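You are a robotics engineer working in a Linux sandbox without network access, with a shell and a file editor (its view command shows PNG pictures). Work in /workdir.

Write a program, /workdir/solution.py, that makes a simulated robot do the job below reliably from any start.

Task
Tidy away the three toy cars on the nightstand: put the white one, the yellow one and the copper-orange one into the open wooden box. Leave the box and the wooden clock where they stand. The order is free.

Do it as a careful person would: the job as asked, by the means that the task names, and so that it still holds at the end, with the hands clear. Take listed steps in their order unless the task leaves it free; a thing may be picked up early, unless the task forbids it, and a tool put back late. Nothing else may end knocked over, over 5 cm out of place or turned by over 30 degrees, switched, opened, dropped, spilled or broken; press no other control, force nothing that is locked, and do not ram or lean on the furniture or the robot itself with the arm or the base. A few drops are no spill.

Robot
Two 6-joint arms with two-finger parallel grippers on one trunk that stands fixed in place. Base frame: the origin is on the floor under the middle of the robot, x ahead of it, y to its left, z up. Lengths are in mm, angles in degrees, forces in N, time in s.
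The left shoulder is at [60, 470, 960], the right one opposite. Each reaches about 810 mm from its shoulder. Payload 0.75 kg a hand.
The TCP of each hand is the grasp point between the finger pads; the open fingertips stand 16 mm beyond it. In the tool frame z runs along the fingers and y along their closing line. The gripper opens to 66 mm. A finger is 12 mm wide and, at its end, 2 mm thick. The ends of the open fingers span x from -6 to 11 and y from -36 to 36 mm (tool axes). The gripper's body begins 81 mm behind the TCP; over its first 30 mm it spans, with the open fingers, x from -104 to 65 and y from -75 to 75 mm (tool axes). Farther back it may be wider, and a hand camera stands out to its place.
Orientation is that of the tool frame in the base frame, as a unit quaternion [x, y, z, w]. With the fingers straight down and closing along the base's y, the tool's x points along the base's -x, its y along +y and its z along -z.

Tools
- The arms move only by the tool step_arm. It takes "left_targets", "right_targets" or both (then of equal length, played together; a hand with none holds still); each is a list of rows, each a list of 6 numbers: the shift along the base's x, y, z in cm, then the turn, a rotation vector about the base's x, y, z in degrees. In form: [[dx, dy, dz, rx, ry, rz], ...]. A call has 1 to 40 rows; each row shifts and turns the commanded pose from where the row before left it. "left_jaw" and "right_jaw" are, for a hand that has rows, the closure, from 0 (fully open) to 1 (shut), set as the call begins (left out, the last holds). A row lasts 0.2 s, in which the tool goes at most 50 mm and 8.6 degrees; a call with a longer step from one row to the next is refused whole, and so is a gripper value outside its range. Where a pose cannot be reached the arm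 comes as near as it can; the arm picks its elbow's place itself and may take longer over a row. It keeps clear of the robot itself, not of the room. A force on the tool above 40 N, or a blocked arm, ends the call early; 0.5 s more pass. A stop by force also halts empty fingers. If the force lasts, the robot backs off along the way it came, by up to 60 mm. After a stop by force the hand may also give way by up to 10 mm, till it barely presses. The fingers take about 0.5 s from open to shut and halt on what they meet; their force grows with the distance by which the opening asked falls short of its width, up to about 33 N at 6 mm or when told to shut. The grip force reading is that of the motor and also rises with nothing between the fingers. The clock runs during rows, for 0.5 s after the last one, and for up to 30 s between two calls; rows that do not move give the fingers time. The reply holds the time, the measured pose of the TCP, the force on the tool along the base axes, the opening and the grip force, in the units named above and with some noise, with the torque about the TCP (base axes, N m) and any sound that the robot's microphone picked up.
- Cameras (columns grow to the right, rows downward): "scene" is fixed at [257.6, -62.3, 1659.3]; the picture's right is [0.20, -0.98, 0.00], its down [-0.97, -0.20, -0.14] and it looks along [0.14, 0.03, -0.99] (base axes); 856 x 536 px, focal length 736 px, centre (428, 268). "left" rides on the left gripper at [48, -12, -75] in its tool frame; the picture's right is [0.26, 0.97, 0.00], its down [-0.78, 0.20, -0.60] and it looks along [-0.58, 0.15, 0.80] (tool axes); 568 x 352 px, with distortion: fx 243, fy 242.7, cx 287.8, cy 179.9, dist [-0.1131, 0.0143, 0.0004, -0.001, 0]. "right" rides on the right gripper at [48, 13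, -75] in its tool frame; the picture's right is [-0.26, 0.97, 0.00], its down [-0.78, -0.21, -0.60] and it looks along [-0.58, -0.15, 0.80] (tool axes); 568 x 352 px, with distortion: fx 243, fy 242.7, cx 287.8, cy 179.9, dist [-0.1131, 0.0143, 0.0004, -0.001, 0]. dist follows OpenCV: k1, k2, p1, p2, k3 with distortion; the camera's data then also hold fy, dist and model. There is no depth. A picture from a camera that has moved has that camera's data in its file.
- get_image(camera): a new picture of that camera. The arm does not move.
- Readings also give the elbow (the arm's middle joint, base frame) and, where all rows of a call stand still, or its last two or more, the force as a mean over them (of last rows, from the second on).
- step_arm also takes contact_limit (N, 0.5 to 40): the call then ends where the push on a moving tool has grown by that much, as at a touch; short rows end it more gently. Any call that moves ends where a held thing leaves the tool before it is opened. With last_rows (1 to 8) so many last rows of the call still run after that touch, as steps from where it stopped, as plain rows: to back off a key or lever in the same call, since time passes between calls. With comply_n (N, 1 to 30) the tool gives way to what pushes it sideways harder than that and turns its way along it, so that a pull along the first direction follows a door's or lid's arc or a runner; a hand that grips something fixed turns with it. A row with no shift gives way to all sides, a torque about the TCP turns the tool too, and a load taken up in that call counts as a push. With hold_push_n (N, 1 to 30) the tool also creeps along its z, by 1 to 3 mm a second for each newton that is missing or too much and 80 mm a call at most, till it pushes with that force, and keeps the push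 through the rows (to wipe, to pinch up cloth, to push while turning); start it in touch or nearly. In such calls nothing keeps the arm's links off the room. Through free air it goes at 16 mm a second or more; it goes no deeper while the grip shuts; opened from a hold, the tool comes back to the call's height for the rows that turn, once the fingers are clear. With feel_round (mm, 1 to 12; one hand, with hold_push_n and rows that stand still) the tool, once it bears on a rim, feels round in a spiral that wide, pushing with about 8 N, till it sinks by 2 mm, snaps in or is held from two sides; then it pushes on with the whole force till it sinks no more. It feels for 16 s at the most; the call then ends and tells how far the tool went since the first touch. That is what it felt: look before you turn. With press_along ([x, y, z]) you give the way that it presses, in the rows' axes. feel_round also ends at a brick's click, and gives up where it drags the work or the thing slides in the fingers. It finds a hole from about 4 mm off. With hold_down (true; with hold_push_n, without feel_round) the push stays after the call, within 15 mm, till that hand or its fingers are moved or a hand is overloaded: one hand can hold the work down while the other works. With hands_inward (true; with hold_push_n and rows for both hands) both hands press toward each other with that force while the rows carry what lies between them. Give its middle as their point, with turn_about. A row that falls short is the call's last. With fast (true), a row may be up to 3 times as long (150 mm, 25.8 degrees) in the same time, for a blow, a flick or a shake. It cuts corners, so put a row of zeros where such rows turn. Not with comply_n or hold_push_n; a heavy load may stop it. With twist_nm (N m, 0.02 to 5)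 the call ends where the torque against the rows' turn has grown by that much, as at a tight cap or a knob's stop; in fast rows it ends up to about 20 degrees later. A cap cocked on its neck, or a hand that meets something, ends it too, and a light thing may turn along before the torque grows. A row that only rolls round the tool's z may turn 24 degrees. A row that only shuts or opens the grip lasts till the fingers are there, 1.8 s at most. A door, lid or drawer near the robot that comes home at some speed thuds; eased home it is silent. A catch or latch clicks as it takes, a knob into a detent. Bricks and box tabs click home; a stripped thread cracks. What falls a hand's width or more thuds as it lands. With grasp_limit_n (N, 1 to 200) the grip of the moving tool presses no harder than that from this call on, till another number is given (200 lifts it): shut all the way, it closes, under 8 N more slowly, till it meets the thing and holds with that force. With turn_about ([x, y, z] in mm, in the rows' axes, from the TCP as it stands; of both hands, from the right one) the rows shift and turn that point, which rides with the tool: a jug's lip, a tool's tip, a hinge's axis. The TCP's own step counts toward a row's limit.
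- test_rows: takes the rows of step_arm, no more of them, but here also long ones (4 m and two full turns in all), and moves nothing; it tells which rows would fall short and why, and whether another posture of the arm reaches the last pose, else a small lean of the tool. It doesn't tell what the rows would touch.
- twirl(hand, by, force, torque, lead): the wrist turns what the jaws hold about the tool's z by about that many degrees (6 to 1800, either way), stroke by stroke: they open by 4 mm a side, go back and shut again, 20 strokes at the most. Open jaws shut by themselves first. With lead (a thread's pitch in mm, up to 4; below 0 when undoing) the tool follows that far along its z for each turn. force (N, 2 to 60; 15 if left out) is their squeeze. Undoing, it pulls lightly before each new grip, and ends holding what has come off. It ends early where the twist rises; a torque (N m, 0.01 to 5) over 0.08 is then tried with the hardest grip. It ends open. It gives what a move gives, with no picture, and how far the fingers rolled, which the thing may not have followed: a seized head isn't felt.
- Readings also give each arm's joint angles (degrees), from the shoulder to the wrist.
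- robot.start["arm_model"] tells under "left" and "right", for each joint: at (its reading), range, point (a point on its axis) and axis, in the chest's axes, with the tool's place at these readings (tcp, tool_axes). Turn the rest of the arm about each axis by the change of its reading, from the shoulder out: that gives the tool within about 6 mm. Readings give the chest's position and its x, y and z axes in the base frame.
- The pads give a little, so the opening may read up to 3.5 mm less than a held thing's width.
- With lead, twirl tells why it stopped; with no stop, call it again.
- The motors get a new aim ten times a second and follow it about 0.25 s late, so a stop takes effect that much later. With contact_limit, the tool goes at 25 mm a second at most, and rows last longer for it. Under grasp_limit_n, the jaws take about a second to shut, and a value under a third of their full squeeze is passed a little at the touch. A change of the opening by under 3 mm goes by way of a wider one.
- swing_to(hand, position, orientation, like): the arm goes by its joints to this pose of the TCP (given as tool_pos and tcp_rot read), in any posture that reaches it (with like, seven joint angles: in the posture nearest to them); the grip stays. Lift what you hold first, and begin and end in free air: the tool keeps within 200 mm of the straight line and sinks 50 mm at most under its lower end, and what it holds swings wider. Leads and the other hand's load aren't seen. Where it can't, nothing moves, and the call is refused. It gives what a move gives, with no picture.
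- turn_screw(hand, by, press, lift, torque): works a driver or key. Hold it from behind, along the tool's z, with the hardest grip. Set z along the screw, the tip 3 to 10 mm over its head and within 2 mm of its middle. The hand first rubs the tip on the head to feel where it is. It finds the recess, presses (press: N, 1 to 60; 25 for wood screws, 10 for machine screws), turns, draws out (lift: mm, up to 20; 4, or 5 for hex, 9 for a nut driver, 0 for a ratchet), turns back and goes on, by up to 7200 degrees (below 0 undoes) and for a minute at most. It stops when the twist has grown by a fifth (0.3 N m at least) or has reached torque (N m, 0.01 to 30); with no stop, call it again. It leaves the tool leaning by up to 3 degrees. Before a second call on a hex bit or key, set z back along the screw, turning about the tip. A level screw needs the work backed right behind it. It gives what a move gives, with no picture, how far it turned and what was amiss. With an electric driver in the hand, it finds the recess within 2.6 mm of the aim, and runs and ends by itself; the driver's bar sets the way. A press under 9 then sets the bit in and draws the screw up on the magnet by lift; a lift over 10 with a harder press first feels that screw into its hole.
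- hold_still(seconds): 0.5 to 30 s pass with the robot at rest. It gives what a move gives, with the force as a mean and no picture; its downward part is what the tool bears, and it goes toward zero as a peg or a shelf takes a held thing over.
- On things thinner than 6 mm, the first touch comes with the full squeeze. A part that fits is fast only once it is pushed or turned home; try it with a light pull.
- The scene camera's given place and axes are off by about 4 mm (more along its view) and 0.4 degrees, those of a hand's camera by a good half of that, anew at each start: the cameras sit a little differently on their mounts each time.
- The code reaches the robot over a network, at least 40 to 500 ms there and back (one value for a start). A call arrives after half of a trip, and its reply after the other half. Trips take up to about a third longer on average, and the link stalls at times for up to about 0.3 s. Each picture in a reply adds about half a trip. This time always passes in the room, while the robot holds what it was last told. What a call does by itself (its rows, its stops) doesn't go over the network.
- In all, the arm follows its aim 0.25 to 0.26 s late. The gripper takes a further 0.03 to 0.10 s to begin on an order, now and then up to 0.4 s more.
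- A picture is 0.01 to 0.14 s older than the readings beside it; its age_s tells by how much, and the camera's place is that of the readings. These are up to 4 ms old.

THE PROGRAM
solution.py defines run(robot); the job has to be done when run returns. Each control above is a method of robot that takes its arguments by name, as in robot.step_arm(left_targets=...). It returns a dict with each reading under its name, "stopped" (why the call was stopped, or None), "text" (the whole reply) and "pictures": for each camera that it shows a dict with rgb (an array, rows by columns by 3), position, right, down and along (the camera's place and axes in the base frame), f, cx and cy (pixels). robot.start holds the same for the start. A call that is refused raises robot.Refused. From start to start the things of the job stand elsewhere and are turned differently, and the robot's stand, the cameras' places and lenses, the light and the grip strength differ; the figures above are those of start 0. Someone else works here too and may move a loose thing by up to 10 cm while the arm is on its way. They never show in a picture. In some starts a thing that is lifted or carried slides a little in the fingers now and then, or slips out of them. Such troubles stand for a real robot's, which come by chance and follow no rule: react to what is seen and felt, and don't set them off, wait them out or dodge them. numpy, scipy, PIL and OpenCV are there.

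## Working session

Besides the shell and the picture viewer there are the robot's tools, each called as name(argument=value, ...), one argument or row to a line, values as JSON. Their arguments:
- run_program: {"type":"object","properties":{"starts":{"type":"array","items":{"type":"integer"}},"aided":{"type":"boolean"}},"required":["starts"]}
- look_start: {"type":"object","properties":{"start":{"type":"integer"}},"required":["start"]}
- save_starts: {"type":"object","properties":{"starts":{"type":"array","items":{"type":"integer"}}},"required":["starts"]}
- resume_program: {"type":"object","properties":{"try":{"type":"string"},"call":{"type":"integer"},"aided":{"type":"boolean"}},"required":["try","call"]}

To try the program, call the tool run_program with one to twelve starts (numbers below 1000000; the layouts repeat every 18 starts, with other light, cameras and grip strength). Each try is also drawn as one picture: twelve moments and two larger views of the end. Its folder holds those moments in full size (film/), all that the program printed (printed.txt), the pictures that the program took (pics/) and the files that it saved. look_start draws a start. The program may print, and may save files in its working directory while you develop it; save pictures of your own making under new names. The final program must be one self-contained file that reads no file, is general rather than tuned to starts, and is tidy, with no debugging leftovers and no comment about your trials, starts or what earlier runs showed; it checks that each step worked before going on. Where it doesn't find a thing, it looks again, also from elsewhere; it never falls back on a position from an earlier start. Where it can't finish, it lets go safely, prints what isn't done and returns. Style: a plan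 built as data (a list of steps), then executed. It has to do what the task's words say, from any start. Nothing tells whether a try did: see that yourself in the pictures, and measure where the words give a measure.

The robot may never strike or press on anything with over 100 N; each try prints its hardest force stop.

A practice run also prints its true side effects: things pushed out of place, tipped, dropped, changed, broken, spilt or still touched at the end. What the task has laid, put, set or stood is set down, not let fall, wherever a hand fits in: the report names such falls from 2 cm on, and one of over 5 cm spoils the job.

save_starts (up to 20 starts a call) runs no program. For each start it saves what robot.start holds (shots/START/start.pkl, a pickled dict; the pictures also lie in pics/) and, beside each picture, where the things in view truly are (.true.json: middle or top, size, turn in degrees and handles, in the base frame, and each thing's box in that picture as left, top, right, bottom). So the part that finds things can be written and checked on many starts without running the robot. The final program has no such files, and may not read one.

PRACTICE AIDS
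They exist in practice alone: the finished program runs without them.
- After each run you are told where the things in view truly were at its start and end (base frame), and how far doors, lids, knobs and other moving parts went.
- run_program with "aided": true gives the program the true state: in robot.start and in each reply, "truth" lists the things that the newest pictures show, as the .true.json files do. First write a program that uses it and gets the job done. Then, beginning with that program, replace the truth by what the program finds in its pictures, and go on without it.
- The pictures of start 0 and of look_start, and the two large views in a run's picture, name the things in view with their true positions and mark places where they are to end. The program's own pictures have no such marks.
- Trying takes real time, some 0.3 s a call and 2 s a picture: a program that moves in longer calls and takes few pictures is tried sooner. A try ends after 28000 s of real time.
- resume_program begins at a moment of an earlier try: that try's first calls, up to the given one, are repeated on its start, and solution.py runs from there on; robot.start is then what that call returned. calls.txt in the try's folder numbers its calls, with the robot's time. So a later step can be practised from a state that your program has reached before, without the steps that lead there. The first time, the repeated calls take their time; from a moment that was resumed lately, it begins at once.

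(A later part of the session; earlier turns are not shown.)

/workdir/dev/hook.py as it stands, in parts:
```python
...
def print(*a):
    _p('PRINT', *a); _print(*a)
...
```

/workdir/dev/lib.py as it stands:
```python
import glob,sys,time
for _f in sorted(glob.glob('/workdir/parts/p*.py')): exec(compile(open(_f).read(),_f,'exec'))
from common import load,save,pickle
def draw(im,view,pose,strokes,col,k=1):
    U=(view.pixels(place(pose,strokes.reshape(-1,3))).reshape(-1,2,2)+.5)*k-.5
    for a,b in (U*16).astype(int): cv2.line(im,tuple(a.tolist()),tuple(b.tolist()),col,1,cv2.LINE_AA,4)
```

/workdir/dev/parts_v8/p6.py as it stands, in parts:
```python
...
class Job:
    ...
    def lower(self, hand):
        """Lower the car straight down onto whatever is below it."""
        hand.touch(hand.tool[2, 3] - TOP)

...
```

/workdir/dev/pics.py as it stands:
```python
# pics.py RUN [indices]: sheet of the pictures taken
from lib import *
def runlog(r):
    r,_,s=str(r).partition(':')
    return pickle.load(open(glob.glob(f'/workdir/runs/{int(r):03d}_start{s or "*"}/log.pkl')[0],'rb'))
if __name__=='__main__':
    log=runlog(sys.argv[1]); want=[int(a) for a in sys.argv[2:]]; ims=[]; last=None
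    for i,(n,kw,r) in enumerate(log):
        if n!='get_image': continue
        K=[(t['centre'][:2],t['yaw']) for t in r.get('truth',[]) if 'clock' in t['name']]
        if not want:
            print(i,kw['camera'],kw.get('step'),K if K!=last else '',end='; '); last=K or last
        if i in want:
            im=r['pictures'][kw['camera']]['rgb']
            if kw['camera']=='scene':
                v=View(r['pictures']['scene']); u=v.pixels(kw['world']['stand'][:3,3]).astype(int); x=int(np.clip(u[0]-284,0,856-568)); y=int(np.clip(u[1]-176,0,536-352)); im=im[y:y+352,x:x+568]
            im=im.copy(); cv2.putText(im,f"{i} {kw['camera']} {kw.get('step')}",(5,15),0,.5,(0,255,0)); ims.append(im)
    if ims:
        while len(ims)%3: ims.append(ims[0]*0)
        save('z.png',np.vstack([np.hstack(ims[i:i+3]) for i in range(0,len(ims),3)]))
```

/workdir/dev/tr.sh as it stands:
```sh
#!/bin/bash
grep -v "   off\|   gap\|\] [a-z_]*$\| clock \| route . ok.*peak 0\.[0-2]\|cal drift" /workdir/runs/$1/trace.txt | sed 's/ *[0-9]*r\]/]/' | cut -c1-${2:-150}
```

```bash
cd /workdir/dev && ./tr.sh 021_start109 170 | grep -v "cars r[1-9]" | grep -B14 -A3 "slipped"; cat > tcar.py <<'E'
from pics import *
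R,a,b=sys.argv[1],int(sys.argv[2]),int(sys.argv[3]); h=sys.argv[4]
log=runlog(R); last=None
for i in range(a,min(b,len(log))):
    n,kw,r=log[i]; T=[(t['centre'],t['yaw'],t.get('tilt')) for t in r.get('truth') or [] if 'toy' in t['name']]
    print(i,n[:4],kw.get('step'),r.get('t'),r.get(h+'_tool_pos'),r.get(h+'_finger_gap'),[x for x in T if x not in (last or [])], [l for l in r['text'].split('\n') if 'heard' in l.lower()],r.get('stopped') or ''); last=T
E
./tr.sh 021_start114 170 | grep -v "cars r[1-9]" | tail -22
```

```text
[ 61  195s]  sighted (391,-257,709|21) err(9,-1|-0) in tool [-26.1  -0.1  89.1]
[ 61  195s]   PLACED wanted [-11. -51.] error [ 6.4 -0.5] yaw -1
[ 66  210s]  box (380,-207,691|19) err(10,-1|0) 0.43
[ 66  210s]  cars r0 w (363,-9,701|-11) err(10,1|-1) 0.64; y (391,-258,709|21) err(9,-2|-0) 0.53; c (455,6,701|-77) err(11,1|-0) 0.41;
[ 72  243s]  cars r0 c (455,37,701|-72) err(11,32|5) 0.63;
[ 74  261s] MOVE white right cost 0.11 skew 0 roll 0 tilt -5->-10 grip (362,-9,707|-11) rest (378,-210,709|-152) BOX
[ 81  286s]  cars r0 w (364,-13,701|-11) err(11,-3|-1) 0.80;
[ 81  286s]  sighted (363,-10,700|-10) err(10,-0|-0) in tool [ 3.9  4.1 67.9]
[ 84  292s]  cars r0 w (363,-11,701|-11) err(10,-1|-1) 0.77;
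[ 84  292s]  sighted (362,-10,700|-10) err(9,-0|-0) in tool [ 0.2  3.3 31.6]
[ 84  292s] grip gripz 706.7 restz 717.0 tilt -5->-10 cost 0.09
[ 99  310s]    touch True z 709.5 1.9/4 0.9/5 2.5/4 3.7/8 0.0/12 0.0/14 0.0/-6 -0.1/-7 -0.1/-7 -0.1/-6 -0.6/-5
[100  312s]    shut 0.0 -> 26.6 [1.3 1.5 1.8]
[103  322s] STOPPED stopped in row 10 (right hand): the held thing left the tool; the commanded pose is now the measured one
[104  323s] PRINT Trouble: the white car slipped out of the fingers
[109  339s]  box (380,-207,691|19) err(10,-1|0) 0.43
[109  339s]  cars r0 w (502,30,701|5) err(58,25|82) 0.28; y (391,-259,709|21) err(9,-3|-0) 0.53; c (456,6,701|-77) err(12,1|-0) 0.42;
[113  364s]  cars r0 w (283,-52,701|117) err(-161,-57|14) 0.39; c (453,39,701|-72) err(9,34|5) 0.67;
[162  453s]  route r ok L16 B59 K31 C31 o86 J22 peak 0.34 to [ 547. -282.  768.]
[165  461s]  cars r0 y (567,-297,701|100) err(-7,-10|1) 0.91;
[165  461s]  sighted (566,-297,702|100) err(-8,-10|1) in tool [ 0.9 -0.5 70.8]
[165  461s]  route r ok L17 B36 K20 C11 o99 J17 peak 0.32 to [ 557. -289.  735.]
[167  466s]  cars r0 y (566,-297,701|99) err(-8,-10|0) 0.92;
[167  466s]  sighted (566,-297,702|100) err(-8,-10|1) in tool [ 1.5 -1.7 35.6]
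[167  466s] grip gripz 713.1 restz 717.5 tilt 20->17 cost 0.12
[178  478s]    touch True z 717.1 2.7/6 4.0/7 0.6/9 0.0/14 -0.1/-4 -0.1/-7 -0.1/-7 -0.2/-8 -0.1/-8
[179  480s]    shut 0.0 -> 26.8 [0.2 0.4 0.6]
[180  482s]  route r ok L41 B24 K13 C68 o92 J6 peak 0.30 to [ 467. -140.  802.]
[183  490s]   load 0.83 moved [-0.9 -1.9 -6.1] yaw -1 pitch -2 err(-11,-4|2)
[183  490s]  cars r0 w (443,-137,709|-96) err(23,-8|-8) 0.14;
[183  490s]  cars r0 c (408,-137,709|93) err(-12,-8|1) 0.66;
[184  498s] set_down gripz 713.1 restz 716.5 tilt 20->25 cost 0.13
[194  511s]    touch True z 727.0 2.5/6 3.8/6 2.4/8 0.3/9 0.0/-4 -0.3/-5 -0.2/-6 -0.2/-7
[198  518s]  cars r0 y (471,-147,709|157) err(-11,-6|2) 0.83;
[198  518s]  sighted (471,-147,708|157) err(-11,-6|2) in tool [ 49.1 -41.7  66.5]
[198  518s]   PLACED wanted [-19. -57.] error [-1.3 -3.4] yaw -1
[201  527s]  box (411,-144,691|105) err(-7,-8|1) 0.18
[201  527s]  cars r0 w (354,-143,709|-127) err(-17,13|-72) 0.27; y (335,-97,701|-66) err(-36,59|-11) 0.00; c (317,90,701|-77) err(-103,219|11) 0.20;
[201  527s] MOVE None
[201  527s] PRINT All three cars are in the box.
```

```bash
cd /workdir; ls; ls dev; wc -l parts/*.py; cat dev/build.sh
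```

```text
dev
parts
pics
runs
shots
solution.py
start0
a1.py
a2.py
a3.py
a4.py
a5.py
a6.py
build.sh
cal.py
carfit.py
cols.py
common.py
ed.py
exp.sh
exp2.py
exp_close.py
exphead.py
feas.py
fing.py
forcetow.py
hook.py
kin.py
lag.py
lampfit.py
lampfit2.py
lib.py
m0.png
m1.png
m2.png
o.py
out
parts_v1
parts_v2
parts_v3
parts_v5
parts_v6
parts_v7
parts_v8
pics.py
sheet.py
sol_v4.py
summ.py
t1.py
t2.py
t3.py
t4.py
tbox.py
tbox2.py
tbox3.py
tbox4.py
tcalls.py
tcar.py
tcars.py
tclock.py
tcover.py
tfaint.py
tflip.py
tgaps.py
tgrip.py
tgrip2.py
tinbox.py
tload.py
tnear.py
toff.py
tplan.py
tr.sh
troll.py
tscene.py
tside.py
tslide.py
tslipgap.py
ttow.py
ttow2.py
ttow3.py
z.png
  157 parts/p1.py
  113 parts/p2.py
  140 parts/p3.py
  357 parts/p4.py
  346 parts/p5.py
  625 parts/p6.py
 1738 total
#!/bin/bash
# build.sh [dev]: concatenate the parts; with "dev" the logging hook is appended
cd /workdir; python - "$@" <<'PY'
import glob,sys
s='\n\n\n'.join(open(f).read().strip('\n') for f in sorted(glob.glob('parts/p*.py')))+'\n'
for extra in sys.argv[1:]: s+=open('dev/'+('hook' if extra=='dev' else extra)+'.py').read()
open('solution.py','w').write(s); compile(s,'solution.py','exec'); print(len(s.splitlines()),'lines')
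PY
```

```bash
cd /workdir; cat parts/p1.py parts/p2.py
```

```text
"""Put the three toy cars on the nightstand into the wooden box.

The program looks, builds a plan for one car as a list of steps, executes it, and looks again.
Lengths are in mm, angles in degrees, poses are 4 x 4 matrices in the robot's base frame.
"""
from dataclasses import dataclass, field, replace
from functools import partial
from itertools import product

import cv2
import numpy as np
from scipy.interpolate import BSpline
from scipy.optimize import least_squares, minimize
from scipy.spatial import ConvexHull
from scipy.spatial.transform import Rotation
from scipy.special import expit

# ---------------------------------------------------------------- shapes of the things

TOP = 691.0                                  # height of the nightstand's top
STAND = np.array([190.0, 277.0])             # half its depth and width; its x points at the wall
LAMP_OVER_STAND = np.array([10.0, 49.0])     # where the pendant hangs, in the nightstand's axes
LAMP_LOOPS = 18
LAMP_WIRE = np.array([[35, 1448], [155, 1150], [96, 1009], [86, 1021], [35, 1213]], float)  # radius, z
BOX = np.array([70.0, 112.0])                # half its width and length
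BOX_WALL, BOX_FLOOR, BOX_HEIGHT = 8.0, 8.0, 66.0
CLOCK = np.array([30.0, 65.0, 100.0])        # half its depth, width and height
CAR = np.array([36.0, 14.0, 10.0])           # half its length, width and height
AXLE = 21.0                                  # how far each axle is from the car's middle

# Colours as (brightness, red over green, green over blue) in logarithms, less the nightstand's.
PAINTS = {"white": (0.8, -0.10, -0.07), "yellow": (0.4, 0.06, 0.82), "copper": (0.33, 0.21, 0.12)}
DARK, BRIGHT = (-0.8, -0.07, -0.06), (0.5, -0.10, -0.07)
BOX_WOOD = (-0.45, 0.12, 0.13)


# ---------------------------------------------------------------- geometry

UP = np.array([0.0, 0.0, 1.0])


def turn(axis, degrees):
    """Poses that turn about the x (0), y (1) or z (2) axis."""
    angle = np.radians(np.asarray(degrees, float))
    i, j = (axis + 1) % 3, (axis + 2) % 3
    pose = np.tile(np.eye(4), angle.shape + (1, 1))
    pose[..., i, i] = pose[..., j, j] = np.cos(angle)
    pose[..., j, i] = np.sin(angle)
    pose[..., i, j] = -pose[..., j, i]
    return pose


def shift(x=0.0, y=0.0, z=0.0):
    offset = np.stack(np.broadcast_arrays(x, y, z), -1)
    pose = np.tile(np.eye(4), offset.shape[:-1] + (1, 1))
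    pose[..., :3, 3] = offset
    return pose


def standing(x, y, z, yaw):
    return shift(x, y, z) @ turn(2, yaw)


def inverse(pose):
    return np.linalg.inv(pose)


def place(pose, points):
    """Points (k x 3) given in the axes of one or many poses, in the outer axes."""
    return points @ np.swapaxes(pose[..., :3, :3], -1, -2) + pose[..., None, :3, 3]


def local(pose, points):
    return ((points - pose[:3, 3]).reshape(-1, 3) @ pose[:3, :3]).reshape(np.shape(points))


def yaw_of(pose):
    return np.degrees(np.arctan2(pose[..., 1, 0], pose[..., 0, 0]))


def facing(pose, other):
    """The pose, turned half round if its x points away from the other's."""
    return pose @ turn(2, 180 * (pose[:3, 0] @ other[:3, 0] < 0))


def wrap(degrees, period=360.0):
    return (degrees + period / 2) % period - period / 2


def length(vectors):
    return np.sqrt(np.einsum("...i,...i->...", vectors, vectors))


def unit(vectors):
    return vectors / np.maximum(length(vectors), 1e-9)[..., None]


def apart(a, b):
    return length(a[..., :3, 3] - b[..., :3, 3])


def combinations(*axes):
    """Every combination of the axes' values, one column for each axis."""
    return np.stack(np.meshgrid(*axes, indexing="ij"), -1).reshape(-1, len(axes)).astype(float)


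def block_distance(points, half):
    """Signed distance from a rectangle or block that lies about the origin."""
    out = np.array([np.abs(points[..., axis]) - size for axis, size in enumerate(half)])
    return np.sqrt((np.maximum(out, 0) ** 2).sum(0)) + np.minimum(out.max(0), 0)


def maximise(score, spread, count, pull):
    """Random search that narrows round by round; score rates many parameter rows at once.

    A row that is one spread away from zero has to score higher by pull.
    """
    random = np.random.default_rng(0)
    best = np.zeros(len(spread))
    middle, cover = best, np.eye(len(spread))
    for _ in range(6):
        tries = np.vstack([best, random.multivariate_normal(middle, cover, count)])
        scores = score(tries * spread) - pull * length(tries) ** 2
        elite = tries[np.argsort(-scores)[:count // 8]]
        best, middle = elite[0], elite.mean(0)
        cover = 0.25 * cover + 0.75 * np.cov(elite.T)
    return best * spread, scores.max()


def solid(corners):
    """A convex solid as the planes of its faces."""
    return np.unique(ConvexHull(np.array(corners, float)).equations.round(6), axis=0)


def block(xs, ys, zs):
    return solid(list(product(xs, ys, zs)))


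def centred_block(half):
    return block(*[(-size, size) for size in half])


def cast(solids, origin, rays):
    """For each ray: how far it goes to the first solid, which that is (-1 for none), the normal there."""
    reach = np.full(len(rays), np.inf)
    which = np.full(len(rays), -1)
    normal = np.zeros((len(rays), 3))
    for index, planes in enumerate(solids):
        slope = rays @ planes[:, :3].T
        meet = -(planes[:, :3] @ origin + planes[:, 3]) / np.where(np.abs(slope) < 1e-9, 1e-9, slope)
        entries = np.where(slope < -1e-9, meet, -np.inf)
        enter = entries.max(1)
        hit = (enter > 0) & (enter < np.where(slope < -1e-9, np.inf, meet).min(1)) & (enter < reach)
        reach[hit], which[hit], normal[hit] = enter[hit], index, planes[entries[hit].argmax(1), :3]
    return reach, which, normal


# ---------------------------------------------------------------- the arms

UPPER_ARM = np.array([59.55, 300.0])
FOREARM, HAND = 300.0, 199.7
FINGER_TIP, OPEN = 16.0, 66.0
FINGERS_DOWN = turn(1, 180)
DESK = (shift(-60, 0, 800), np.array([250.0, 570.0, 36.0]))    # the slab that carries both arms

# Joints: waist, shoulder, elbow, forearm roll, wrist bend, wrist roll. The ranges keep a reserve,
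# and keep the wrist bent so that each pose of the tool has one posture.
JOINT_LOW = np.array([-120.0, -60.0, 14.0, -130.0, 14.0, -168.0])
JOINT_HIGH = np.array([120.0, 67.5, 150.0, 130.0, 102.0, 168.0])

# Degrees by which each joint trails its command: by friction, and for each unit of load by more
# friction and by sag. The loads follow from how far out the elbow, the wrist and the hand are.
FRICTION = np.array([0.15, 0.42, 0.30, 0.15, 0.18, 0.2])
LOAD_FRICTION = np.array([0, 0.22, 0, 0, 0, 0])
LOAD_SAG = np.array([0, 0.41, 0.17, 0, 0.27, 0])
LOAD_LEVERS = np.array([[0, 0.5, -1, 0, 0, 0], [0, 0.25, 0.5, 0, -1, 0], [0, 0.25, 0.5, 0, 1, 0]]) / 100


def finger_section(z):
    """Half width (tool x) and thickness (tool y) of a finger at this z of the tool."""
    back = FINGER_TIP - z
    return np.minimum(6 + 0.3 * back, 29), np.minimum(2 + 0.37 * back, 27)


def hand_balls(gap):
    """Balls (x, y, z, radius) in the tool's axes that fill the gripper; the fingers come first."""
    balls = []
    for side, z in product((-1, 1), (13, 4, -8, -22, -40, -60)):
        width, thick = finger_section(z)
        radius = max(thick / 2, 2.5)
        balls += [(edge * (width - radius), side * (gap + thick) / 2, z, radius) for edge in (-1, 1)]
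    balls += [(edge * x, y, -95, 18) for edge in (-1, 1) for x, y in ((9, -58), (17, -21), (17, 21), (9, 58))]
    balls += [(x, y, -87, 6) for x, y in product((-19, 19), (-69, 69))]
    balls += [(53, 13, -81, 12), (53, -13, -81, 12), (-81, 0, -104, 31), (-46, 0, -110, 18)]
    balls += [(0, 0, -128, 29), (0, 0, -165, 29)]
    return np.array(balls, float)


FINGER_BALLS = 24
FOREARM_BALLS = np.array([(0, 7, 0, 25), (0, -7, 0, 25), (-35, 13, 0, 26), (-35, -13, 0, 26), (-75, 20, 0, 26),
                          (-75, -20, 0, 26), (-125, 0, 0, 29), (-170, 0, 0, 27), (-215, 0, 0, 28),
                          (-260, 0, 0, 36), (-300, 0, 0, 48)], float)


class Arm:
    """The kinematics of one arm. Joint angles count as the right arm's do, also for the left one."""

    def __init__(self, name, start):
        self.name = name
        self.mount = np.add(start["arm_model"][name]["point"][1], start["chest position"])
        self.drift = np.zeros(3)             # where the scene camera takes the robot's origin to be

    @property
    def shoulder(self):
        return self.mount + self.drift

    def links(self, joints):
        """The poses of the forearm's end and of the tool."""
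        waist, lift, elbow, roll, bend, spin = np.moveaxis(joints, -1, 0)
        upper = standing(*self.shoulder, waist) @ turn(1, lift) @ shift(UPPER_ARM[0], 0, UPPER_ARM[1])
        forearm = upper @ turn(1, elbow - 90) @ turn(0, roll) @ shift(FOREARM)
        return forearm, forearm @ turn(1, bend) @ turn(0, spin) @ (shift(HAND) @ turn(1, 90))

    def tool(self, joints):
        return self.links(joints)[1]

    def joints(self, tool):
        """The joint angles for poses of the tool; a pose beyond reach gets a stretched elbow."""
        along = tool[..., :3, 2]
        x, y, z = np.moveaxis(tool[..., :3, 3] - HAND * along - self.shoulder, -1, 0)
        out, upper = np.hypot(x, y), np.hypot(*UPPER_ARM)
        span = np.hypot(out, z)
        opening = np.arccos(np.clip((upper ** 2 + span ** 2 - FOREARM ** 2) / (2 * upper * span), -1, 1))
        rise = np.arctan2(z, out) + opening
        waist = np.degrees(np.arctan2(y, x))
        lift = np.degrees(np.arctan2(UPPER_ARM[1], UPPER_ARM[0]) - rise)
        droop = np.degrees(np.arctan2(upper * np.sin(rise) - z, out - upper * np.cos(rise)))
        wrist = np.swapaxes(turn(2, waist) @ turn(1, droop), -1, -2) @ tool @ turn(1, -90)
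        roll = np.degrees(np.arctan2(wrist[..., 1, 0], -wrist[..., 2, 0]))
        bend = np.degrees(np.arccos(np.clip(wrist[..., 0, 0], -1, 1)))
        spin = np.degrees(np.arctan2(wrist[..., 0, 1], wrist[..., 0, 2]))
        return np.stack([waist, lift, droop + 90 - lift, roll, bend, spin], -1)

    def command(self, joints, drag):
        """The poses to ask for, so that the soft joints come to these angles; drag is the way each last moved."""
        forearm, tool = self.links(joints)
        masses = np.stack([forearm @ shift(-FOREARM), forearm, tool @ shift(0, 0, -110)], -3)[..., :3, 3]
        loads = ((masses - self.shoulder) @ turn(2, joints[..., 0])[..., :3, :1])[..., 0] @ LOAD_LEVERS
        return self.tool(joints + (FRICTION + LOAD_FRICTION * loads) * drag - LOAD_SAG * loads)

    def balls(self, joints, gap):
        """Middles and radii of the balls that fill the hand and the forearm."""
        forearm, tool = self.links(joints)
        hand = hand_balls(gap)
        middles = np.concatenate([place(tool, hand[:, :3]), place(forearm, FOREARM_BALLS[:, :3])], -2)
        return middles, np.concatenate([hand[:, 3], FOREARM_BALLS[:, 3]])

    def bulk(self, joints):
        """A few large balls that hold the hand and the forearm, for the other arm to keep clear of."""
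        forearm, tool = self.links(joints)
        middles = np.vstack([place(tool, np.array([(0, 0, -30), (-15, 0, -105)])),
                             place(forearm, combinations((-30, -150, -270), [0], [0]))])
        return middles, np.array([60.0, 98.0, 60.0, 60.0, 65.0])


def joint_room(joints):
    """How far the joints are inside their ranges."""
    return np.minimum(joints - JOINT_LOW, JOINT_HIGH - joints).min(-1)
```

```bash
cd /workdir; cat parts/p6.py
```

```text
# ---------------------------------------------------------------- moving a hand

TOUCH_STEP = 3.0
FRICTION_PLAY = 0.1                          # degrees within which a joint's friction turns round
THINNEST_HOLD = 4.0                          # the least gap of fingers that hold a car
USUAL_OFFSETS = np.array([0.7, 0.4, 0.4, 2.0, 1.5, 2.0])     # of the joints from their readings
USUAL_DRIFT, USUAL_MISS = 9.0, 2.0           # of all that the scene camera shows, and of one edge


class Hitch(Exception):
    """A step did not work."""


def turns_between(poses):
    """The rotation vector from each pose to the next."""
    return Rotation.from_matrix(poses[1:, :3, :3] @ np.swapaxes(poses[:-1, :3, :3], 1, 2)).as_rotvec(degrees=True)


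class Hand:
    """Moves one arm along postures, and knows what it holds."""

    def __init__(self, robot, name):
        self.robot, self.name, self.arm = robot, name, Arm(name, robot.start)
        self.offsets = np.zeros(6)           # by how much the joints truly differ from their readings
        self.read(robot.start)
        self.aim = self.joints               # the posture that the last command was meant to give
        self.drag = np.zeros(6)              # from -1 to 1: the way in which each joint last moved
        self.car = self.load = None          # the name of a held car, and its pose in the tool's axes
        self.way_back = None                 # the move that puts a held car back where it was taken
        self.goal = self.refuge = None       # poses of the tool: the one it is after, and one to draw back to
        self.failures = []                   # postures of the goals that it has given up
        self.own_view = View(robot.start["pictures"][name])      # its camera in the tool's axes
        self.own_view.pose = inverse(self.tool) @ self.own_view.pose
        cover_fingers(self.own_view, np.eye(4), OPEN)

    def locate(self, read_tool):
        self.joints = self.arm.joints(shift(*self.arm.drift) @ read_tool) + self.offsets

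    def read(self, reply):
        tool = shift(*reply[f"{self.name}_tool_pos"])
        tool[:3, :3] = Rotation.from_quat(reply[f"{self.name}_tcp_rot"]).as_matrix()
        self.locate(tool)
        self.gap, self.push = reply[f"{self.name}_finger_gap"], reply[f"{self.name}_force"][2]

    def correct(self, offsets, drift):
        self.aim, self.joints = self.aim + offsets - self.offsets, self.joints + offsets - self.offsets
        self.offsets, self.arm.drift = offsets, drift

    @property
    def tool(self):
        return self.arm.tool(self.joints)

    def play(self, postures, gap=None, drag=None):
        """One call through these postures; the drag follows from their steps unless it is given."""
        postures, drags = np.array([self.aim, *postures]), [self.drag]
        for step in np.diff(postures, axis=0):
            drags.append(np.clip(drags[-1] + step / FRICTION_PLAY, -1, 1) if drag is None else drag)
        poses = self.arm.command(postures - self.offsets, np.array(drags))
        rows = np.hstack([np.diff(poses[:, :3, 3], axis=0) / 10, turns_between(poses)])
        pieces = 1 + np.maximum(length(rows[:, :3]) / 4.5, length(rows[:, 3:]) / 8).astype(int)
        rows = np.repeat(rows / pieces[:, None], pieces, 0)
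        jaw = {} if gap is None else {f"{self.name}_jaw": 1 - gap / OPEN}
        reply = self.robot.step_arm(**{f"{self.name}_targets": rows.tolist()}, **jaw)
        self.read(reply)
        self.aim, self.drag = postures[-1], drags[-1]
        if reply["stopped"]:
            self.aim, self.drag = self.joints, np.zeros(6)
            self.read(self.robot.hold_still(seconds=0.8))
        if self.car and self.gap < THINNEST_HOLD:
            car, self.car, self.load = self.car, None, None
            raise Hitch(f"the {car} car slipped out of the fingers")
        if reply["stopped"]:
            raise Hitch(f"the {self.name} arm was stopped: {reply['stopped']}")

    def set_gap(self, gap):
        self.play([self.aim] * 4, gap)

    def follow(self, path, pace=8.0):
        """Go along a path at so many mm a row, and correct the course after each call."""
        tools = self.arm.tool(path)
        ways = np.maximum(length(np.diff(path, axis=0) * MM_PER_DEGREE), apart(tools[1:], tools[:-1]))
        clock = np.cumsum([0, *np.maximum(ways / pace, length(turns_between(tools)) / 6)])
        ticks = np.linspace(0, clock[-1], int(clock[-1]) + 2)[1:]
        postures = np.column_stack([np.interp(ticks, clock, joint) for joint in path.T])
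        for some in np.array_split(postures, 1 + len(postures) // 13):
            self.play([*some, some[-1]])
            self.aim = self.joints
            if apart(self.tool, self.arm.tool(some[-1])) > 35:
                raise Hitch(f"the {self.name} arm does not follow its path")

    def settle(self, tool, tolerance=1.5):
        """Go straight to a pose nearby, and correct until the readings agree with it."""
        goal = self.arm.joints(tool)
        if joint_room(goal) < -2:
            raise Hitch(f"the {self.name} arm does not reach there")
        for _ in range(3):
            if apart(self.tool, tool) > tolerance or length(turns_between(np.array([self.tool, tool]))) > tolerance:
                self.follow(np.linspace(self.aim, goal, 8))
        if apart(self.tool, tool) > tolerance + 5:
            raise Hitch(f"something holds the {self.name} hand back")

    def rise(self):
        self.settle(shift(0, 0, 20) @ self.tool, 5.0)

    def touch(self, farthest, nearest=0.0):
        """Creep straight down until the hand stops following, and ease it off; tells whether it touched.

        Before it has gone as far as nearest, a light brush does not stop it.
        """
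        start, gone, pushes = self.arm.tool(self.aim), [0.0], [self.push]
        for way in np.arange(TOUCH_STEP, farthest + 2 * TOUCH_STEP, TOUCH_STEP):
            self.play([self.arm.joints(shift(0, 0, -way) @ start)])
            gone.append((start - self.tool)[2, 3])
            stalled = len(gone) > 2 and gone[-1] - gone[-3] < 0.9 * TOUCH_STEP and gone[-1] > nearest - TOUCH_STEP
            pressing = gone[-1] - gone[-2] < TOUCH_STEP / 2 and self.push > max(np.median(pushes), 7) + 7
            pushes.append(self.push)
            if stalled or pressing:
                self.ease_off()
                return True
        self.aim = self.joints
        return False

    def ease_off(self):
        """Pull against the joints' friction, harder and harder, until the hand just comes off the ground."""
        ground, goal = self.tool[2, 3], self.arm.joints(shift(0, 0, 1) @ self.tool)
        drag = np.clip(2 * (goal - self.joints) / FRICTION_PLAY, -1, 1)
        lead = (self.arm.command(goal, drag) - self.arm.command(goal, 0 * drag))[2, 3]
        for part in np.arange(0.2, 2.2, 1.5 / max(lead, 4)):
            self.play([goal], drag=part * drag)
            if self.tool[2, 3] > ground + 0.5:
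                break
        self.aim, self.drag = self.joints, min(part, 1) * drag


@dataclass
class Sighting:
    """Strokes (k x 2 x 3) of a thing, as a hand's camera and as the scene camera showed them."""
    hand: Hand
    reading: np.ndarray                      # the joint angles as they were read
    seen: np.ndarray                         # in the axes of the hand's camera
    charted: np.ndarray

    def misses(self):
        """By how many mm the ends of the charted strokes miss the seen ones, with the arm as it is corrected."""
        camera = self.hand.arm.tool(self.reading + self.hand.offsets) @ self.hand.own_view.pose
        across = unit(np.cross(self.seen[:, :1], self.seen[:, 1:]))
        return (local(camera, self.charted) * across).sum(-1).ravel()


def reconcile(hands, sightings):
    """Find the joints' offsets and the scene camera's drift that best explain all sightings, and correct the hands."""
    def misses(errors):
        for hand, offsets in zip(hands, errors[2:].reshape(-1, 6)):
            hand.correct(offsets * USUAL_OFFSETS, np.append(errors[:2] * USUAL_DRIFT, 0.0))
        return np.concatenate([errors, *[sighting.misses() / USUAL_MISS for sighting in sightings]])

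    misses(least_squares(misses, np.zeros(2 + 6 * len(hands)), loss="soft_l1", f_scale=1.5).x)


# ---------------------------------------------------------------- the steps

SURE_ROOM, SURE_BOX, SURE_CLOCK, SURE_RIM = 0.19, 0.17, 0.35, 0.09    # the least scores of a thing that is found
CLEAR_CAR = 0.6                              # the least score of a car that is found against expectation
HELD_CAR = 0.36                              # and of one that the fingers are known to hold
FAINT_GROUND = 0.15                          # the weight of the ground around a car whose place is known
MOVED = 36.0                                 # a car that is seen this far from its place has moved
NEAR = 24.0                                  # the last look at a car is from this far back
DOORS_GAP = 26.6                             # what the gap reads when a car is held squarely by its doors
CABIN_GAP = 19.0                             # below this gap, a car may hang by its cabin


class Job:
    """What the robot knows, and the steps that plans are made of. A step that fails raises Hitch."""

    def __init__(self, robot):
        self.robot = robot
        self.hands = {name: Hand(robot, name) for name in ("left", "right")}
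        self.world, self.room_known = None, False
        self.charted = {}                    # the poses of the box and the cars at the last look from above
        self.sightings = []
        self.wood = {}                       # for each camera, the colour that the nightstand has in it
        self.done = set()                    # the cars that have been seen in the box
        self.missing = set()                 # the things that the last look did not show
        self.unseen = None                   # points of the nightstand, and for each the need to see it
        self.mirages = []                    # names and poses of cars that were not there at a closer look
        self.doubted_grips = []              # the names of the cars that were let go for a poor grip
        self.doubted_box = None              # a pose of the box that a close look did not bear out

    # -- helpers

    def space(self, hand, without=None):
        other, = (other for other in self.hands.values() if other is not hand)
        return Space(self.world, hand.arm, other.arm.bulk(other.joints), without or hand.car, hand.failures)

    def spaces(self, without=None):
        return {name: self.space(hand, without) for name, hand in self.hands.items()}

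    def cars_to_come(self):
        """How many cars will need room in the box after the next one."""
        return len(PAINTS) - len(self.world.boxed_cars()) - 1

    def travel(self, hand, tool, without=None, landing=False, insist=False):
        """Plan a route to a pose of the tool and follow it, the slower the tighter it is."""
        space = self.space(hand, without)
        path, clear = space.route(hand.aim, hand.arm.joints(tool), hand.gap, hand.load, landing)
        if not clear and not insist:
            raise Hitch(f"the {hand.name} arm has no clear way")
        hand.follow(path, 8 + 26 / (1 + space.risk(path[1:], hand.gap, hand.load, landing) / 0.03))

    def view(self, camera):
        """A new picture, with the arms and the pendant masked."""
        view = View(self.robot.get_image(camera=camera)["pictures"][camera])
        if camera in self.hands:
            hand = self.hands[camera]
            hand.locate(view.pose @ inverse(hand.own_view.pose))
            view.pose = hand.tool @ hand.own_view.pose
            cover_fingers(view, hand.tool, hand.gap)
        for hand in self.hands.values():
            if hand.name != camera:
                view.cover_balls(*hand.arm.balls(hand.joints, hand.gap))
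        if self.room_known:
            if camera == "scene":
                cover_lamp(view, self.world.lamp)
            view.wood = self.wood[camera] = wood_colour(view, self.world, self.wood.get(camera))
        return view

    def calibrate(self, hand, view, name, pose, strokes):
        """Correct the arms and the view by a charted thing that the view shows; returns the thing's corrected pose."""
        seen = inverse(view.pose) @ pose
        if name in self.charted:
            charted = place(facing(self.charted[name], pose), strokes)
            self.sightings.append(Sighting(hand, hand.joints - hand.offsets, place(seen, strokes), charted))
            reconcile(self.hands.values(), self.sightings)
            view.pose = hand.tool @ hand.own_view.pose
        return view.pose @ seen

    def note_car(self, name, pose, roll):
        self.world.cars[name], self.world.rolls[name] = pose, roll
        self.done = self.done | {name} if self.world.in_box(pose[:3, 3]) else self.done - {name}

    def spot(self, view, things):
        """Search a picture for these things and note those that it shows; returns the others."""
        world, missing = self.world, set(things)
        if "box" in things:
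            pose, score = find_box(view, world)
            if score > SURE_BOX:
                world.move_box(pose)
                missing.remove("box")
        if "clock" in things:
            pose, score = find_clock(view, world)
            if score > SURE_CLOCK:
                world.clock = pose
                missing.remove("clock")
        names = [name for name in PAINTS if name in things]
        upright = [name for name in self.done if not world.rolls[name]]
        for name, (pose, roll, score) in seek_cars(view, world, names, world.stand, STAND, upright).items():
            unlikely = name in self.done and not world.in_box(pose[:3, 3])
            unlikely |= any(other == name and apart(pose, mirage) < 25 for other, mirage in self.mirages)
            if score > CLEAR_CAR or not unlikely:
                self.note_car(name, pose, roll)
                missing.remove(name)
        return missing

    def sight(self, hand, name):
        """Note a car as the hand's camera shows it near where it should be."""
        world, view = self.world, self.view(hand.name)
        expected, roll = world.cars[name], world.rolls[name]
        fit = seek_cars(view, world, [name], expected, (MOVED + 6, MOVED + 6)).get(name)
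        if fit is None:
            pose, score = settle_car(view, world, name, expected, roll, [7, 7, 0, 5], (2.5, 1.2), FAINT_GROUND)
            fit = pose, roll, score
        pose, roll, score = fit
        if score < SURE_CAR or apart(pose, expected) > MOVED:
            self.mirages += [] if name in world.boxed_cars() else [(name, expected)]
            raise Hitch(f"the {name} car is not where it should be")
        pose, _ = settle_car(view, world, name, pose, roll, [2, 2, 4, 1.5], [0.7], 0.5)
        pose = self.calibrate(hand, view, name, pose, strokes_along(rectangle(CAR[[1, 1]], 0), 100))
        self.note_car(name, standing(*pose[:3, 3], yaw_of(pose)), roll)
< truncated lines 279-317 >
...  """Draw an arm in beside its shoulder, where it hides little of the nightstand."""
        outward = np.sign(hand.arm.shoulder[1])
        postures = combinations(outward * np.arange(-20, 41, 10), (-15, -30), [125], [0], [75], (-90, 0, 90))
        middles, radii = hand.arm.balls(postures, OPEN)
        eye = np.array(self.robot.start["pictures"]["scene"]["position"])
        shadows = eye + (middles - eye) * ((eye[2] - TOP) / (eye[2] - middles[..., 2:]))
        hiding = expit((2 * radii - block_distance(local(self.world.stand, shadows), STAND)) / 15).mean(1)
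        ways = length((postures - hand.aim) * MM_PER_DEGREE)
        best = np.argmin(5 * self.space(hand).risk(postures, OPEN) + hiding + 2e-5 * ways)
        if ways[best] > 40:
            self.travel(hand, hand.arm.tool(postures[best]), insist=True)
        hand.goal = hand.refuge = None

    def look(self):
        """Find what the scene camera shows, and note where it cannot see."""
        if not self.room_known:
            self.find_room()
        if not self.room_known:
            raise Hitch("the nightstand is not to be seen")
        world, view = self.world, self.view("scene")
        missing = self.spot(view, {"box", "clock", *PAINTS})
        self.charted = {name: pose for name, pose in {"box": world.box, **world.cars}.items() if name not in missing}
        self.missing = missing - self.done - (set() if world.clock is None else {"clock"})
        points = world.parked(world.on_stand(20, -10), 0)[:, :3, 3]
        shown = view.read(blurred(view.clear, 12 * view.scale(points[0])), view.pixels(points))
        need = 1.1 - shown * world.shows(view.eye, points)
        for name in self.missing & set(world.cars):
            need += 3 * (length(points - world.cars[name][:3, 3]) < 60)
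            if name not in world.boxed_cars():
                del world.cars[name]
        self.unseen = points, need

    def forget_mirages(self):
        self.mirages = []

    def peek(self, hand, tool):
        """Search for the missing things with a hand's camera."""
        hand.set_gap(OPEN)
        self.travel(hand, tool)
        self.missing = self.spot(self.view(hand.name), self.missing)

    # -- taking a car

    def reach(self, hand, move):
        hand.goal = move.grip
        hand.set_gap(PICK_GAP)
        self.travel(hand, move.grip @ shift(0, 0, -STANDOFF))
        hand.refuge = hand.tool

    def choose_grip(self, hand, move):
        """Look at the car, and choose the grip anew for where it is seen."""
        pose = self.sight(hand, move.car)
        tools, costs = grips(self.space(hand, move.car), pose, move.overhang)
        costs += pitch_cost(TILTS - move.rest.tilts)[:, None]
        costs += 0.003 * length((hand.arm.joints(tools) - hand.arm.joints(move.grip)) * MM_PER_DEGREE)
        best = np.unravel_index(costs.argmin(), costs.shape)
        if costs[best] > min(move.cost + 0.8, TOO_COSTLY):
            raise Hitch(f"the {hand.name} hand has no good grip on the {move.car} car")
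        move.tilt, move.grip = TILTS[best[0]], tools[best]

    def close_in(self, hand, move):
        """Come near the car, and correct until the camera shows it in line with the fingers."""
        self.travel(hand, move.grip @ shift(0, 0, -NEAR), landing=True)
        for _ in range(3):
            hand.settle(move.grip @ shift(0, 0, -NEAR), 2.5)
            before = self.world.cars[move.car]
            pose = facing(self.sight(hand, move.car), before)
            if apart(pose, before) > 12 or abs(wrap(yaw_of(pose) - yaw_of(before))) > 12:
                raise Hitch(f"the {move.car} car has moved")
            move.grip = pose @ inverse(before) @ move.grip
            if np.all(np.abs(local(move.grip, hand.tool[:3, 3])[:2]) < 5):
                return
        raise Hitch(f"the {hand.name} hand does not come to rest over the {move.car} car")

    def grip(self, hand, move):
        """Feel down for the nightstand with the car between the fingers, and shut them."""
        pose, above = self.world.cars[move.car], shift(0, 0, 13) @ move.grip
        for _ in range(2):
            hand.settle(above, 2.0)
            hand.touch(24, nearest=11)
            off_middle = (hand.tool - move.grip)[:3, 3] @ pose[:3, 0]
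            if abs(off_middle) < 4.5:
                break
            above = shift(*-pose[:3, 0] * off_middle / 2) @ above
        if hand.tool[2, 3] - move.grip[2, 3] > 11:
            raise Hitch(f"the {hand.name} hand met something above the {move.car} car")
        hand.set_gap(0.0)
        if hand.gap < THINNEST_HOLD:
            raise Hitch(f"the {hand.name} hand did not get hold of the {move.car} car")
        self.charted.pop(move.car, None)
        hand.car = move.car
        hand.load = facing(load_at(move.tilt) @ shift(move.overhang, 0, -1), inverse(move.grip) @ pose)
        hand.way_back = replace(move, rest=Rests(pose, move.grip, move.grip @ shift(0, 0, -STANDOFF), move.tilt, 0.0))

    def check_grip(self, hand):
        """A car that is held by a wheel or an end would swing. If the gap is odd, look, and let go of such a car."""
        if abs(hand.gap - DOORS_GAP) < 1.6:
            return
        seen = self.sight_load(hand, self.view(hand.name), (-25, 0, 25))
        central = seen and abs(tilt_and_offset(hand.load)[1][0, 3]) < 9
        if not central and self.doubted_grips.count(hand.car) < 3:
            self.doubted_grips.append(hand.car)
            hand.car = hand.load = None
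            hand.set_gap(PICK_GAP)
            raise Hitch(f"the {hand.name} hand got a poor grip on the {self.doubted_grips[-1]} car")

    def lift(self, hand):
        """Raise the car a little. If it slides in the fingers, it goes straight back down."""
        name, gap = hand.car, hand.gap
        hand.rise()
        if abs(hand.gap - gap) > 4:
            self.lower(hand)
            self.let_go(hand)
            raise Hitch(f"the {name} car slid in the fingers")

    # -- leaving a car

    def tow(self, hand, move):
        """Draw a car that is pinched at an axle over the nightstand, and lower it."""
        hand.way_back = hand.refuge = None
        stages = towing(hand.tool, hand.load, move.rest.spots)
        if not np.isfinite(self.space(hand).rate(stages[1:], REST_GAP, hand.load[None])):
            raise Hitch(f"there is no clear way to tow the {hand.car} car")
        hand.follow(hand.arm.joints(np.array([hand.tool, *stages])), 5.0)
        hand.refuge = hand.tool @ shift(0, 0, -STANDOFF)
        self.lower(hand)

    def carry(self, hand, move):
        hand.goal, hand.refuge = move.rest.tools, None
        self.travel(hand, move.rest.hovers)
        hand.refuge = hand.tool

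    def check_load(self, hand):
        self.sight_load(hand, self.view(hand.name))

    def choose_place(self, hand, move):
        """Look at the held car and into the box, and choose the place anew for what is seen."""
        for _ in range(3):
            view = self.view(hand.name)
            self.sight_load(hand, view)
            self.sight_box(hand, view)
            tilt, offset = tilt_and_offset(hand.load)
            rests = box_rests(self.spaces(hand.car), self.cars_to_come(), offset)[hand.name]
            detours = length((hand.arm.joints(rests.hovers) - hand.aim) * MM_PER_DEGREE)
            costs = rests.costs_after(tilt) + 0.001 * detours
            if costs.min(initial=np.inf) > min(move.cost + 0.8, TOO_COSTLY):
                break
            move.rest = rests[costs.argmin()]
            self.carry(hand, move)
            if detours[costs.argmin()] < 150:
                return
        raise Hitch(f"the {hand.name} hand finds no good place in the box")

    def set_down(self, hand, move):
        """Lower the car until it touches."""
        wheels = place(move.rest.tools @ hand.load, combinations((-30, 30), (-14, 14), [-CAR[2]]))
        landed = shift(0, 0, max(footing(move.rest.spots)[2] - wheels[:, 2].min(), 0)) @ move.rest.tools
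        self.travel(hand, shift(0, 0, 13) @ landed, landing=True)
        hand.settle(shift(0, 0, 13) @ landed, 3.0)
        if not hand.touch(32) or hand.tool[2, 3] - landed[2, 3] > 14:
            raise Hitch(f"the {hand.car} car did not come to stand where it should")

    def lower(self, hand):
        """Lower the car straight down onto whatever is below it."""
        hand.touch(hand.tool[2, 3] - TOP)

    def let_go(self, hand):
        name, pose, hand.car, hand.load = hand.car, hand.tool @ hand.load, None, None
        self.world.cars[name] = self.world.parked(pose[:3, 3], yaw_of(pose))
        hand.set_gap(max(RELEASE_GAP, hand.gap + 10))
        hand.rise()
        if hand.refuge is not None:
            self.travel(hand, hand.refuge, name, landing=True, insist=True)

    def confirm(self, hand, move):
        """See that the car stands where it was set down; if that is out of view, the next look has to show it."""
        if hand.own_view.sees(local(hand.tool, place(self.world.cars[move.car], CAR_BALLS[:, :3]))).all():
            self.sight(hand, move.car)

    def draw_back(self, hand):
        """After trouble: give up the hand's goal, and go back to where it last had room."""
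        goal, refuge, hand.goal, hand.refuge = hand.goal, hand.refuge, None, None
        if goal is not None:
            hand.failures.append(hand.arm.joints(goal))
        if refuge is not None:
            if not hand.car:
                hand.set_gap(max(hand.gap, RELEASE_GAP))
            self.travel(hand, refuge, landing=True, insist=True)


# ---------------------------------------------------------------- the plans

MOST_PLANS, MOST_HITCHES, MOST_RECOVERIES = 45, 14, 5


def viewpoint(space, own_view, points, need):
    """The clear pose of the tool from which its camera shows most of what is needed, and which points it shows."""
    low, high = (-STAND[0] - 40, -STAND[1], 90, -180, -45, -20), (STAND[0], STAND[1], 260, 180, 45, 20)
    x, y, z, yaw, tilt, roll = np.random.default_rng(0).uniform(low, high, (4000, 6)).T
    tools = space.world.stand @ standing(x, y, z, yaw) @ turn(0, roll) @ turn(1, -tilt) @ FINGERS_DOWN
    inner = cv2.erode(own_view.clear, np.ones((41, 41)), borderValue=0)
    best = None, np.zeros(len(points), bool), 0.0
    for tool in tools[space.rate([tools], OPEN) < 0.04][:400]:
        eye, seen = (tool @ own_view.pose)[:3, 3], local(tool, points)
        shown = (own_view.read(inner, own_view.pixels(seen)) > 0.5) & own_view.sees(seen)
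        shown &= (length(points - eye) < 400) & (unit(eye - points)[:, 2] > 0.55)
        if shown @ need > best[-1]:
            shown &= space.world.shows(eye, points)
            best = surest([best, (tool, shown, shown @ need)])
    return best


def search_plan(job):
    """The steps of one look from elsewhere; none if no such look would show much that is new."""
    points, need = job.unseen
    hand, tool, shown, gain = surest([(hand, *viewpoint(job.space(hand), hand.own_view, points, need))
                                      for hand in job.hands.values()])
    need[shown] = 0
    return [(Job.peek, hand, tool), (Job.park, hand)] if gain > 2 else []


def choose_move(job):
    """The best next move, straight into the box or by way of a handier place; None if there is none."""
    world = job.world
    options = {(car, name): grips(job.space(hand, car), pose) for name, hand in job.hands.items()
               for car, pose in world.cars.items() if car not in world.boxed_cars()}
    if world.box is None or not options:
        return None
    in_box = box_rests(job.spaces(), job.cars_to_come())
    move = best_move(options, in_box)
    if cost_of(move) > RELAY_COST:
        move = min(move, best_move(options, relay_rests(job.spaces(), in_box)), key=cost_of)
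    if cost_of(move) > TOW_COST:
        move = min(move, *[best_tow(job.space(job.hands[name], car), car, overhang)
                           for car, name in options for overhang in (-CAR_END, CAR_END)], key=cost_of)
    return move if cost_of(move) < TOO_COSTLY else None


def move_plan(job):
    """The steps that move one car; none if no car is left that can be moved."""
    move = choose_move(job)
    if move is None:
        return []
    hand = job.hands[move.hand]
    boxing = job.world.in_box(move.rest.spots[:3, 3])
    take = [(Job.reach, hand, move),
            (Job.choose_grip, hand, move),
            (Job.close_in, hand, move),
            (Job.grip, hand, move)]
    carry = [(Job.check_grip, hand),
             (Job.lift, hand),
             (Job.carry, hand, move),
             (Job.choose_place, hand, move) if boxing else (Job.check_load, hand),
             (Job.set_down, hand, move)]
    leave = [(Job.let_go, hand),
             (Job.confirm, hand, move),
             (Job.park, hand),
             (Job.look,)]
    return take + ([(Job.tow, hand, move)] if move.overhang else carry) + leave


def next_plan(job):
    """Search for what is missing, or else move a car, or else give dismissed sightings another chance."""
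    second_chance = [(Job.forget_mirages,), (Job.look,)] if job.missing and job.mirages else []
    return (search_plan(job) if job.missing else []) or move_plan(job) or second_chance


def recovery_plan(job, attempt):
    """The steps back to empty, parked hands. A held car goes back where it was taken, or failing that straight down."""
    plan = [(Job.draw_back, hand) for hand in job.hands.values()]
    for hand in (hand for hand in job.hands.values() if hand.car):
        if attempt <= 2 and hand.way_back:
            plan += [(Job.carry, hand, hand.way_back), (Job.check_load, hand), (Job.set_down, hand, hand.way_back)]
        elif attempt < MOST_RECOVERIES:
            plan += [(Job.lower, hand)]
        plan += [(Job.let_go, hand)]
    return plan + [(Job.park, hand) for hand in job.hands.values()] + [(Job.look,)]


def execute(job, plan):
    """Take the steps of a plan in their order; tells whether all of them worked."""
    try:
        for action, *arguments in plan:
            action(job, *arguments)
    except (Hitch, job.robot.Refused) as hitch:
        print(f"Trouble: {hitch}")
        return False
    return True


def recover(job):
    """Get back to a safe state after a step has failed; tells whether that worked."""
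    return any(execute(job, recovery_plan(job, attempt)) for attempt in range(1, MOST_RECOVERIES + 1))


def run(robot):
    job = Job(robot)
    plan = [(Job.find_room,), *[(Job.park, hand) for hand in job.hands.values()], (Job.find_room,), (Job.look,)]
    hitches = 0
    for _ in range(MOST_PLANS):
        if not execute(job, plan):
            hitches += 1
            if not recover(job) or hitches >= MOST_HITCHES:
                break
        plan = next_plan(job)
        if not plan:
            break
    left = [name for name in PAINTS if name not in job.done]
    print(f"Not done. Cars not seen in the box: {', '.join(left)}." if left else "All three cars are in the box.")
```

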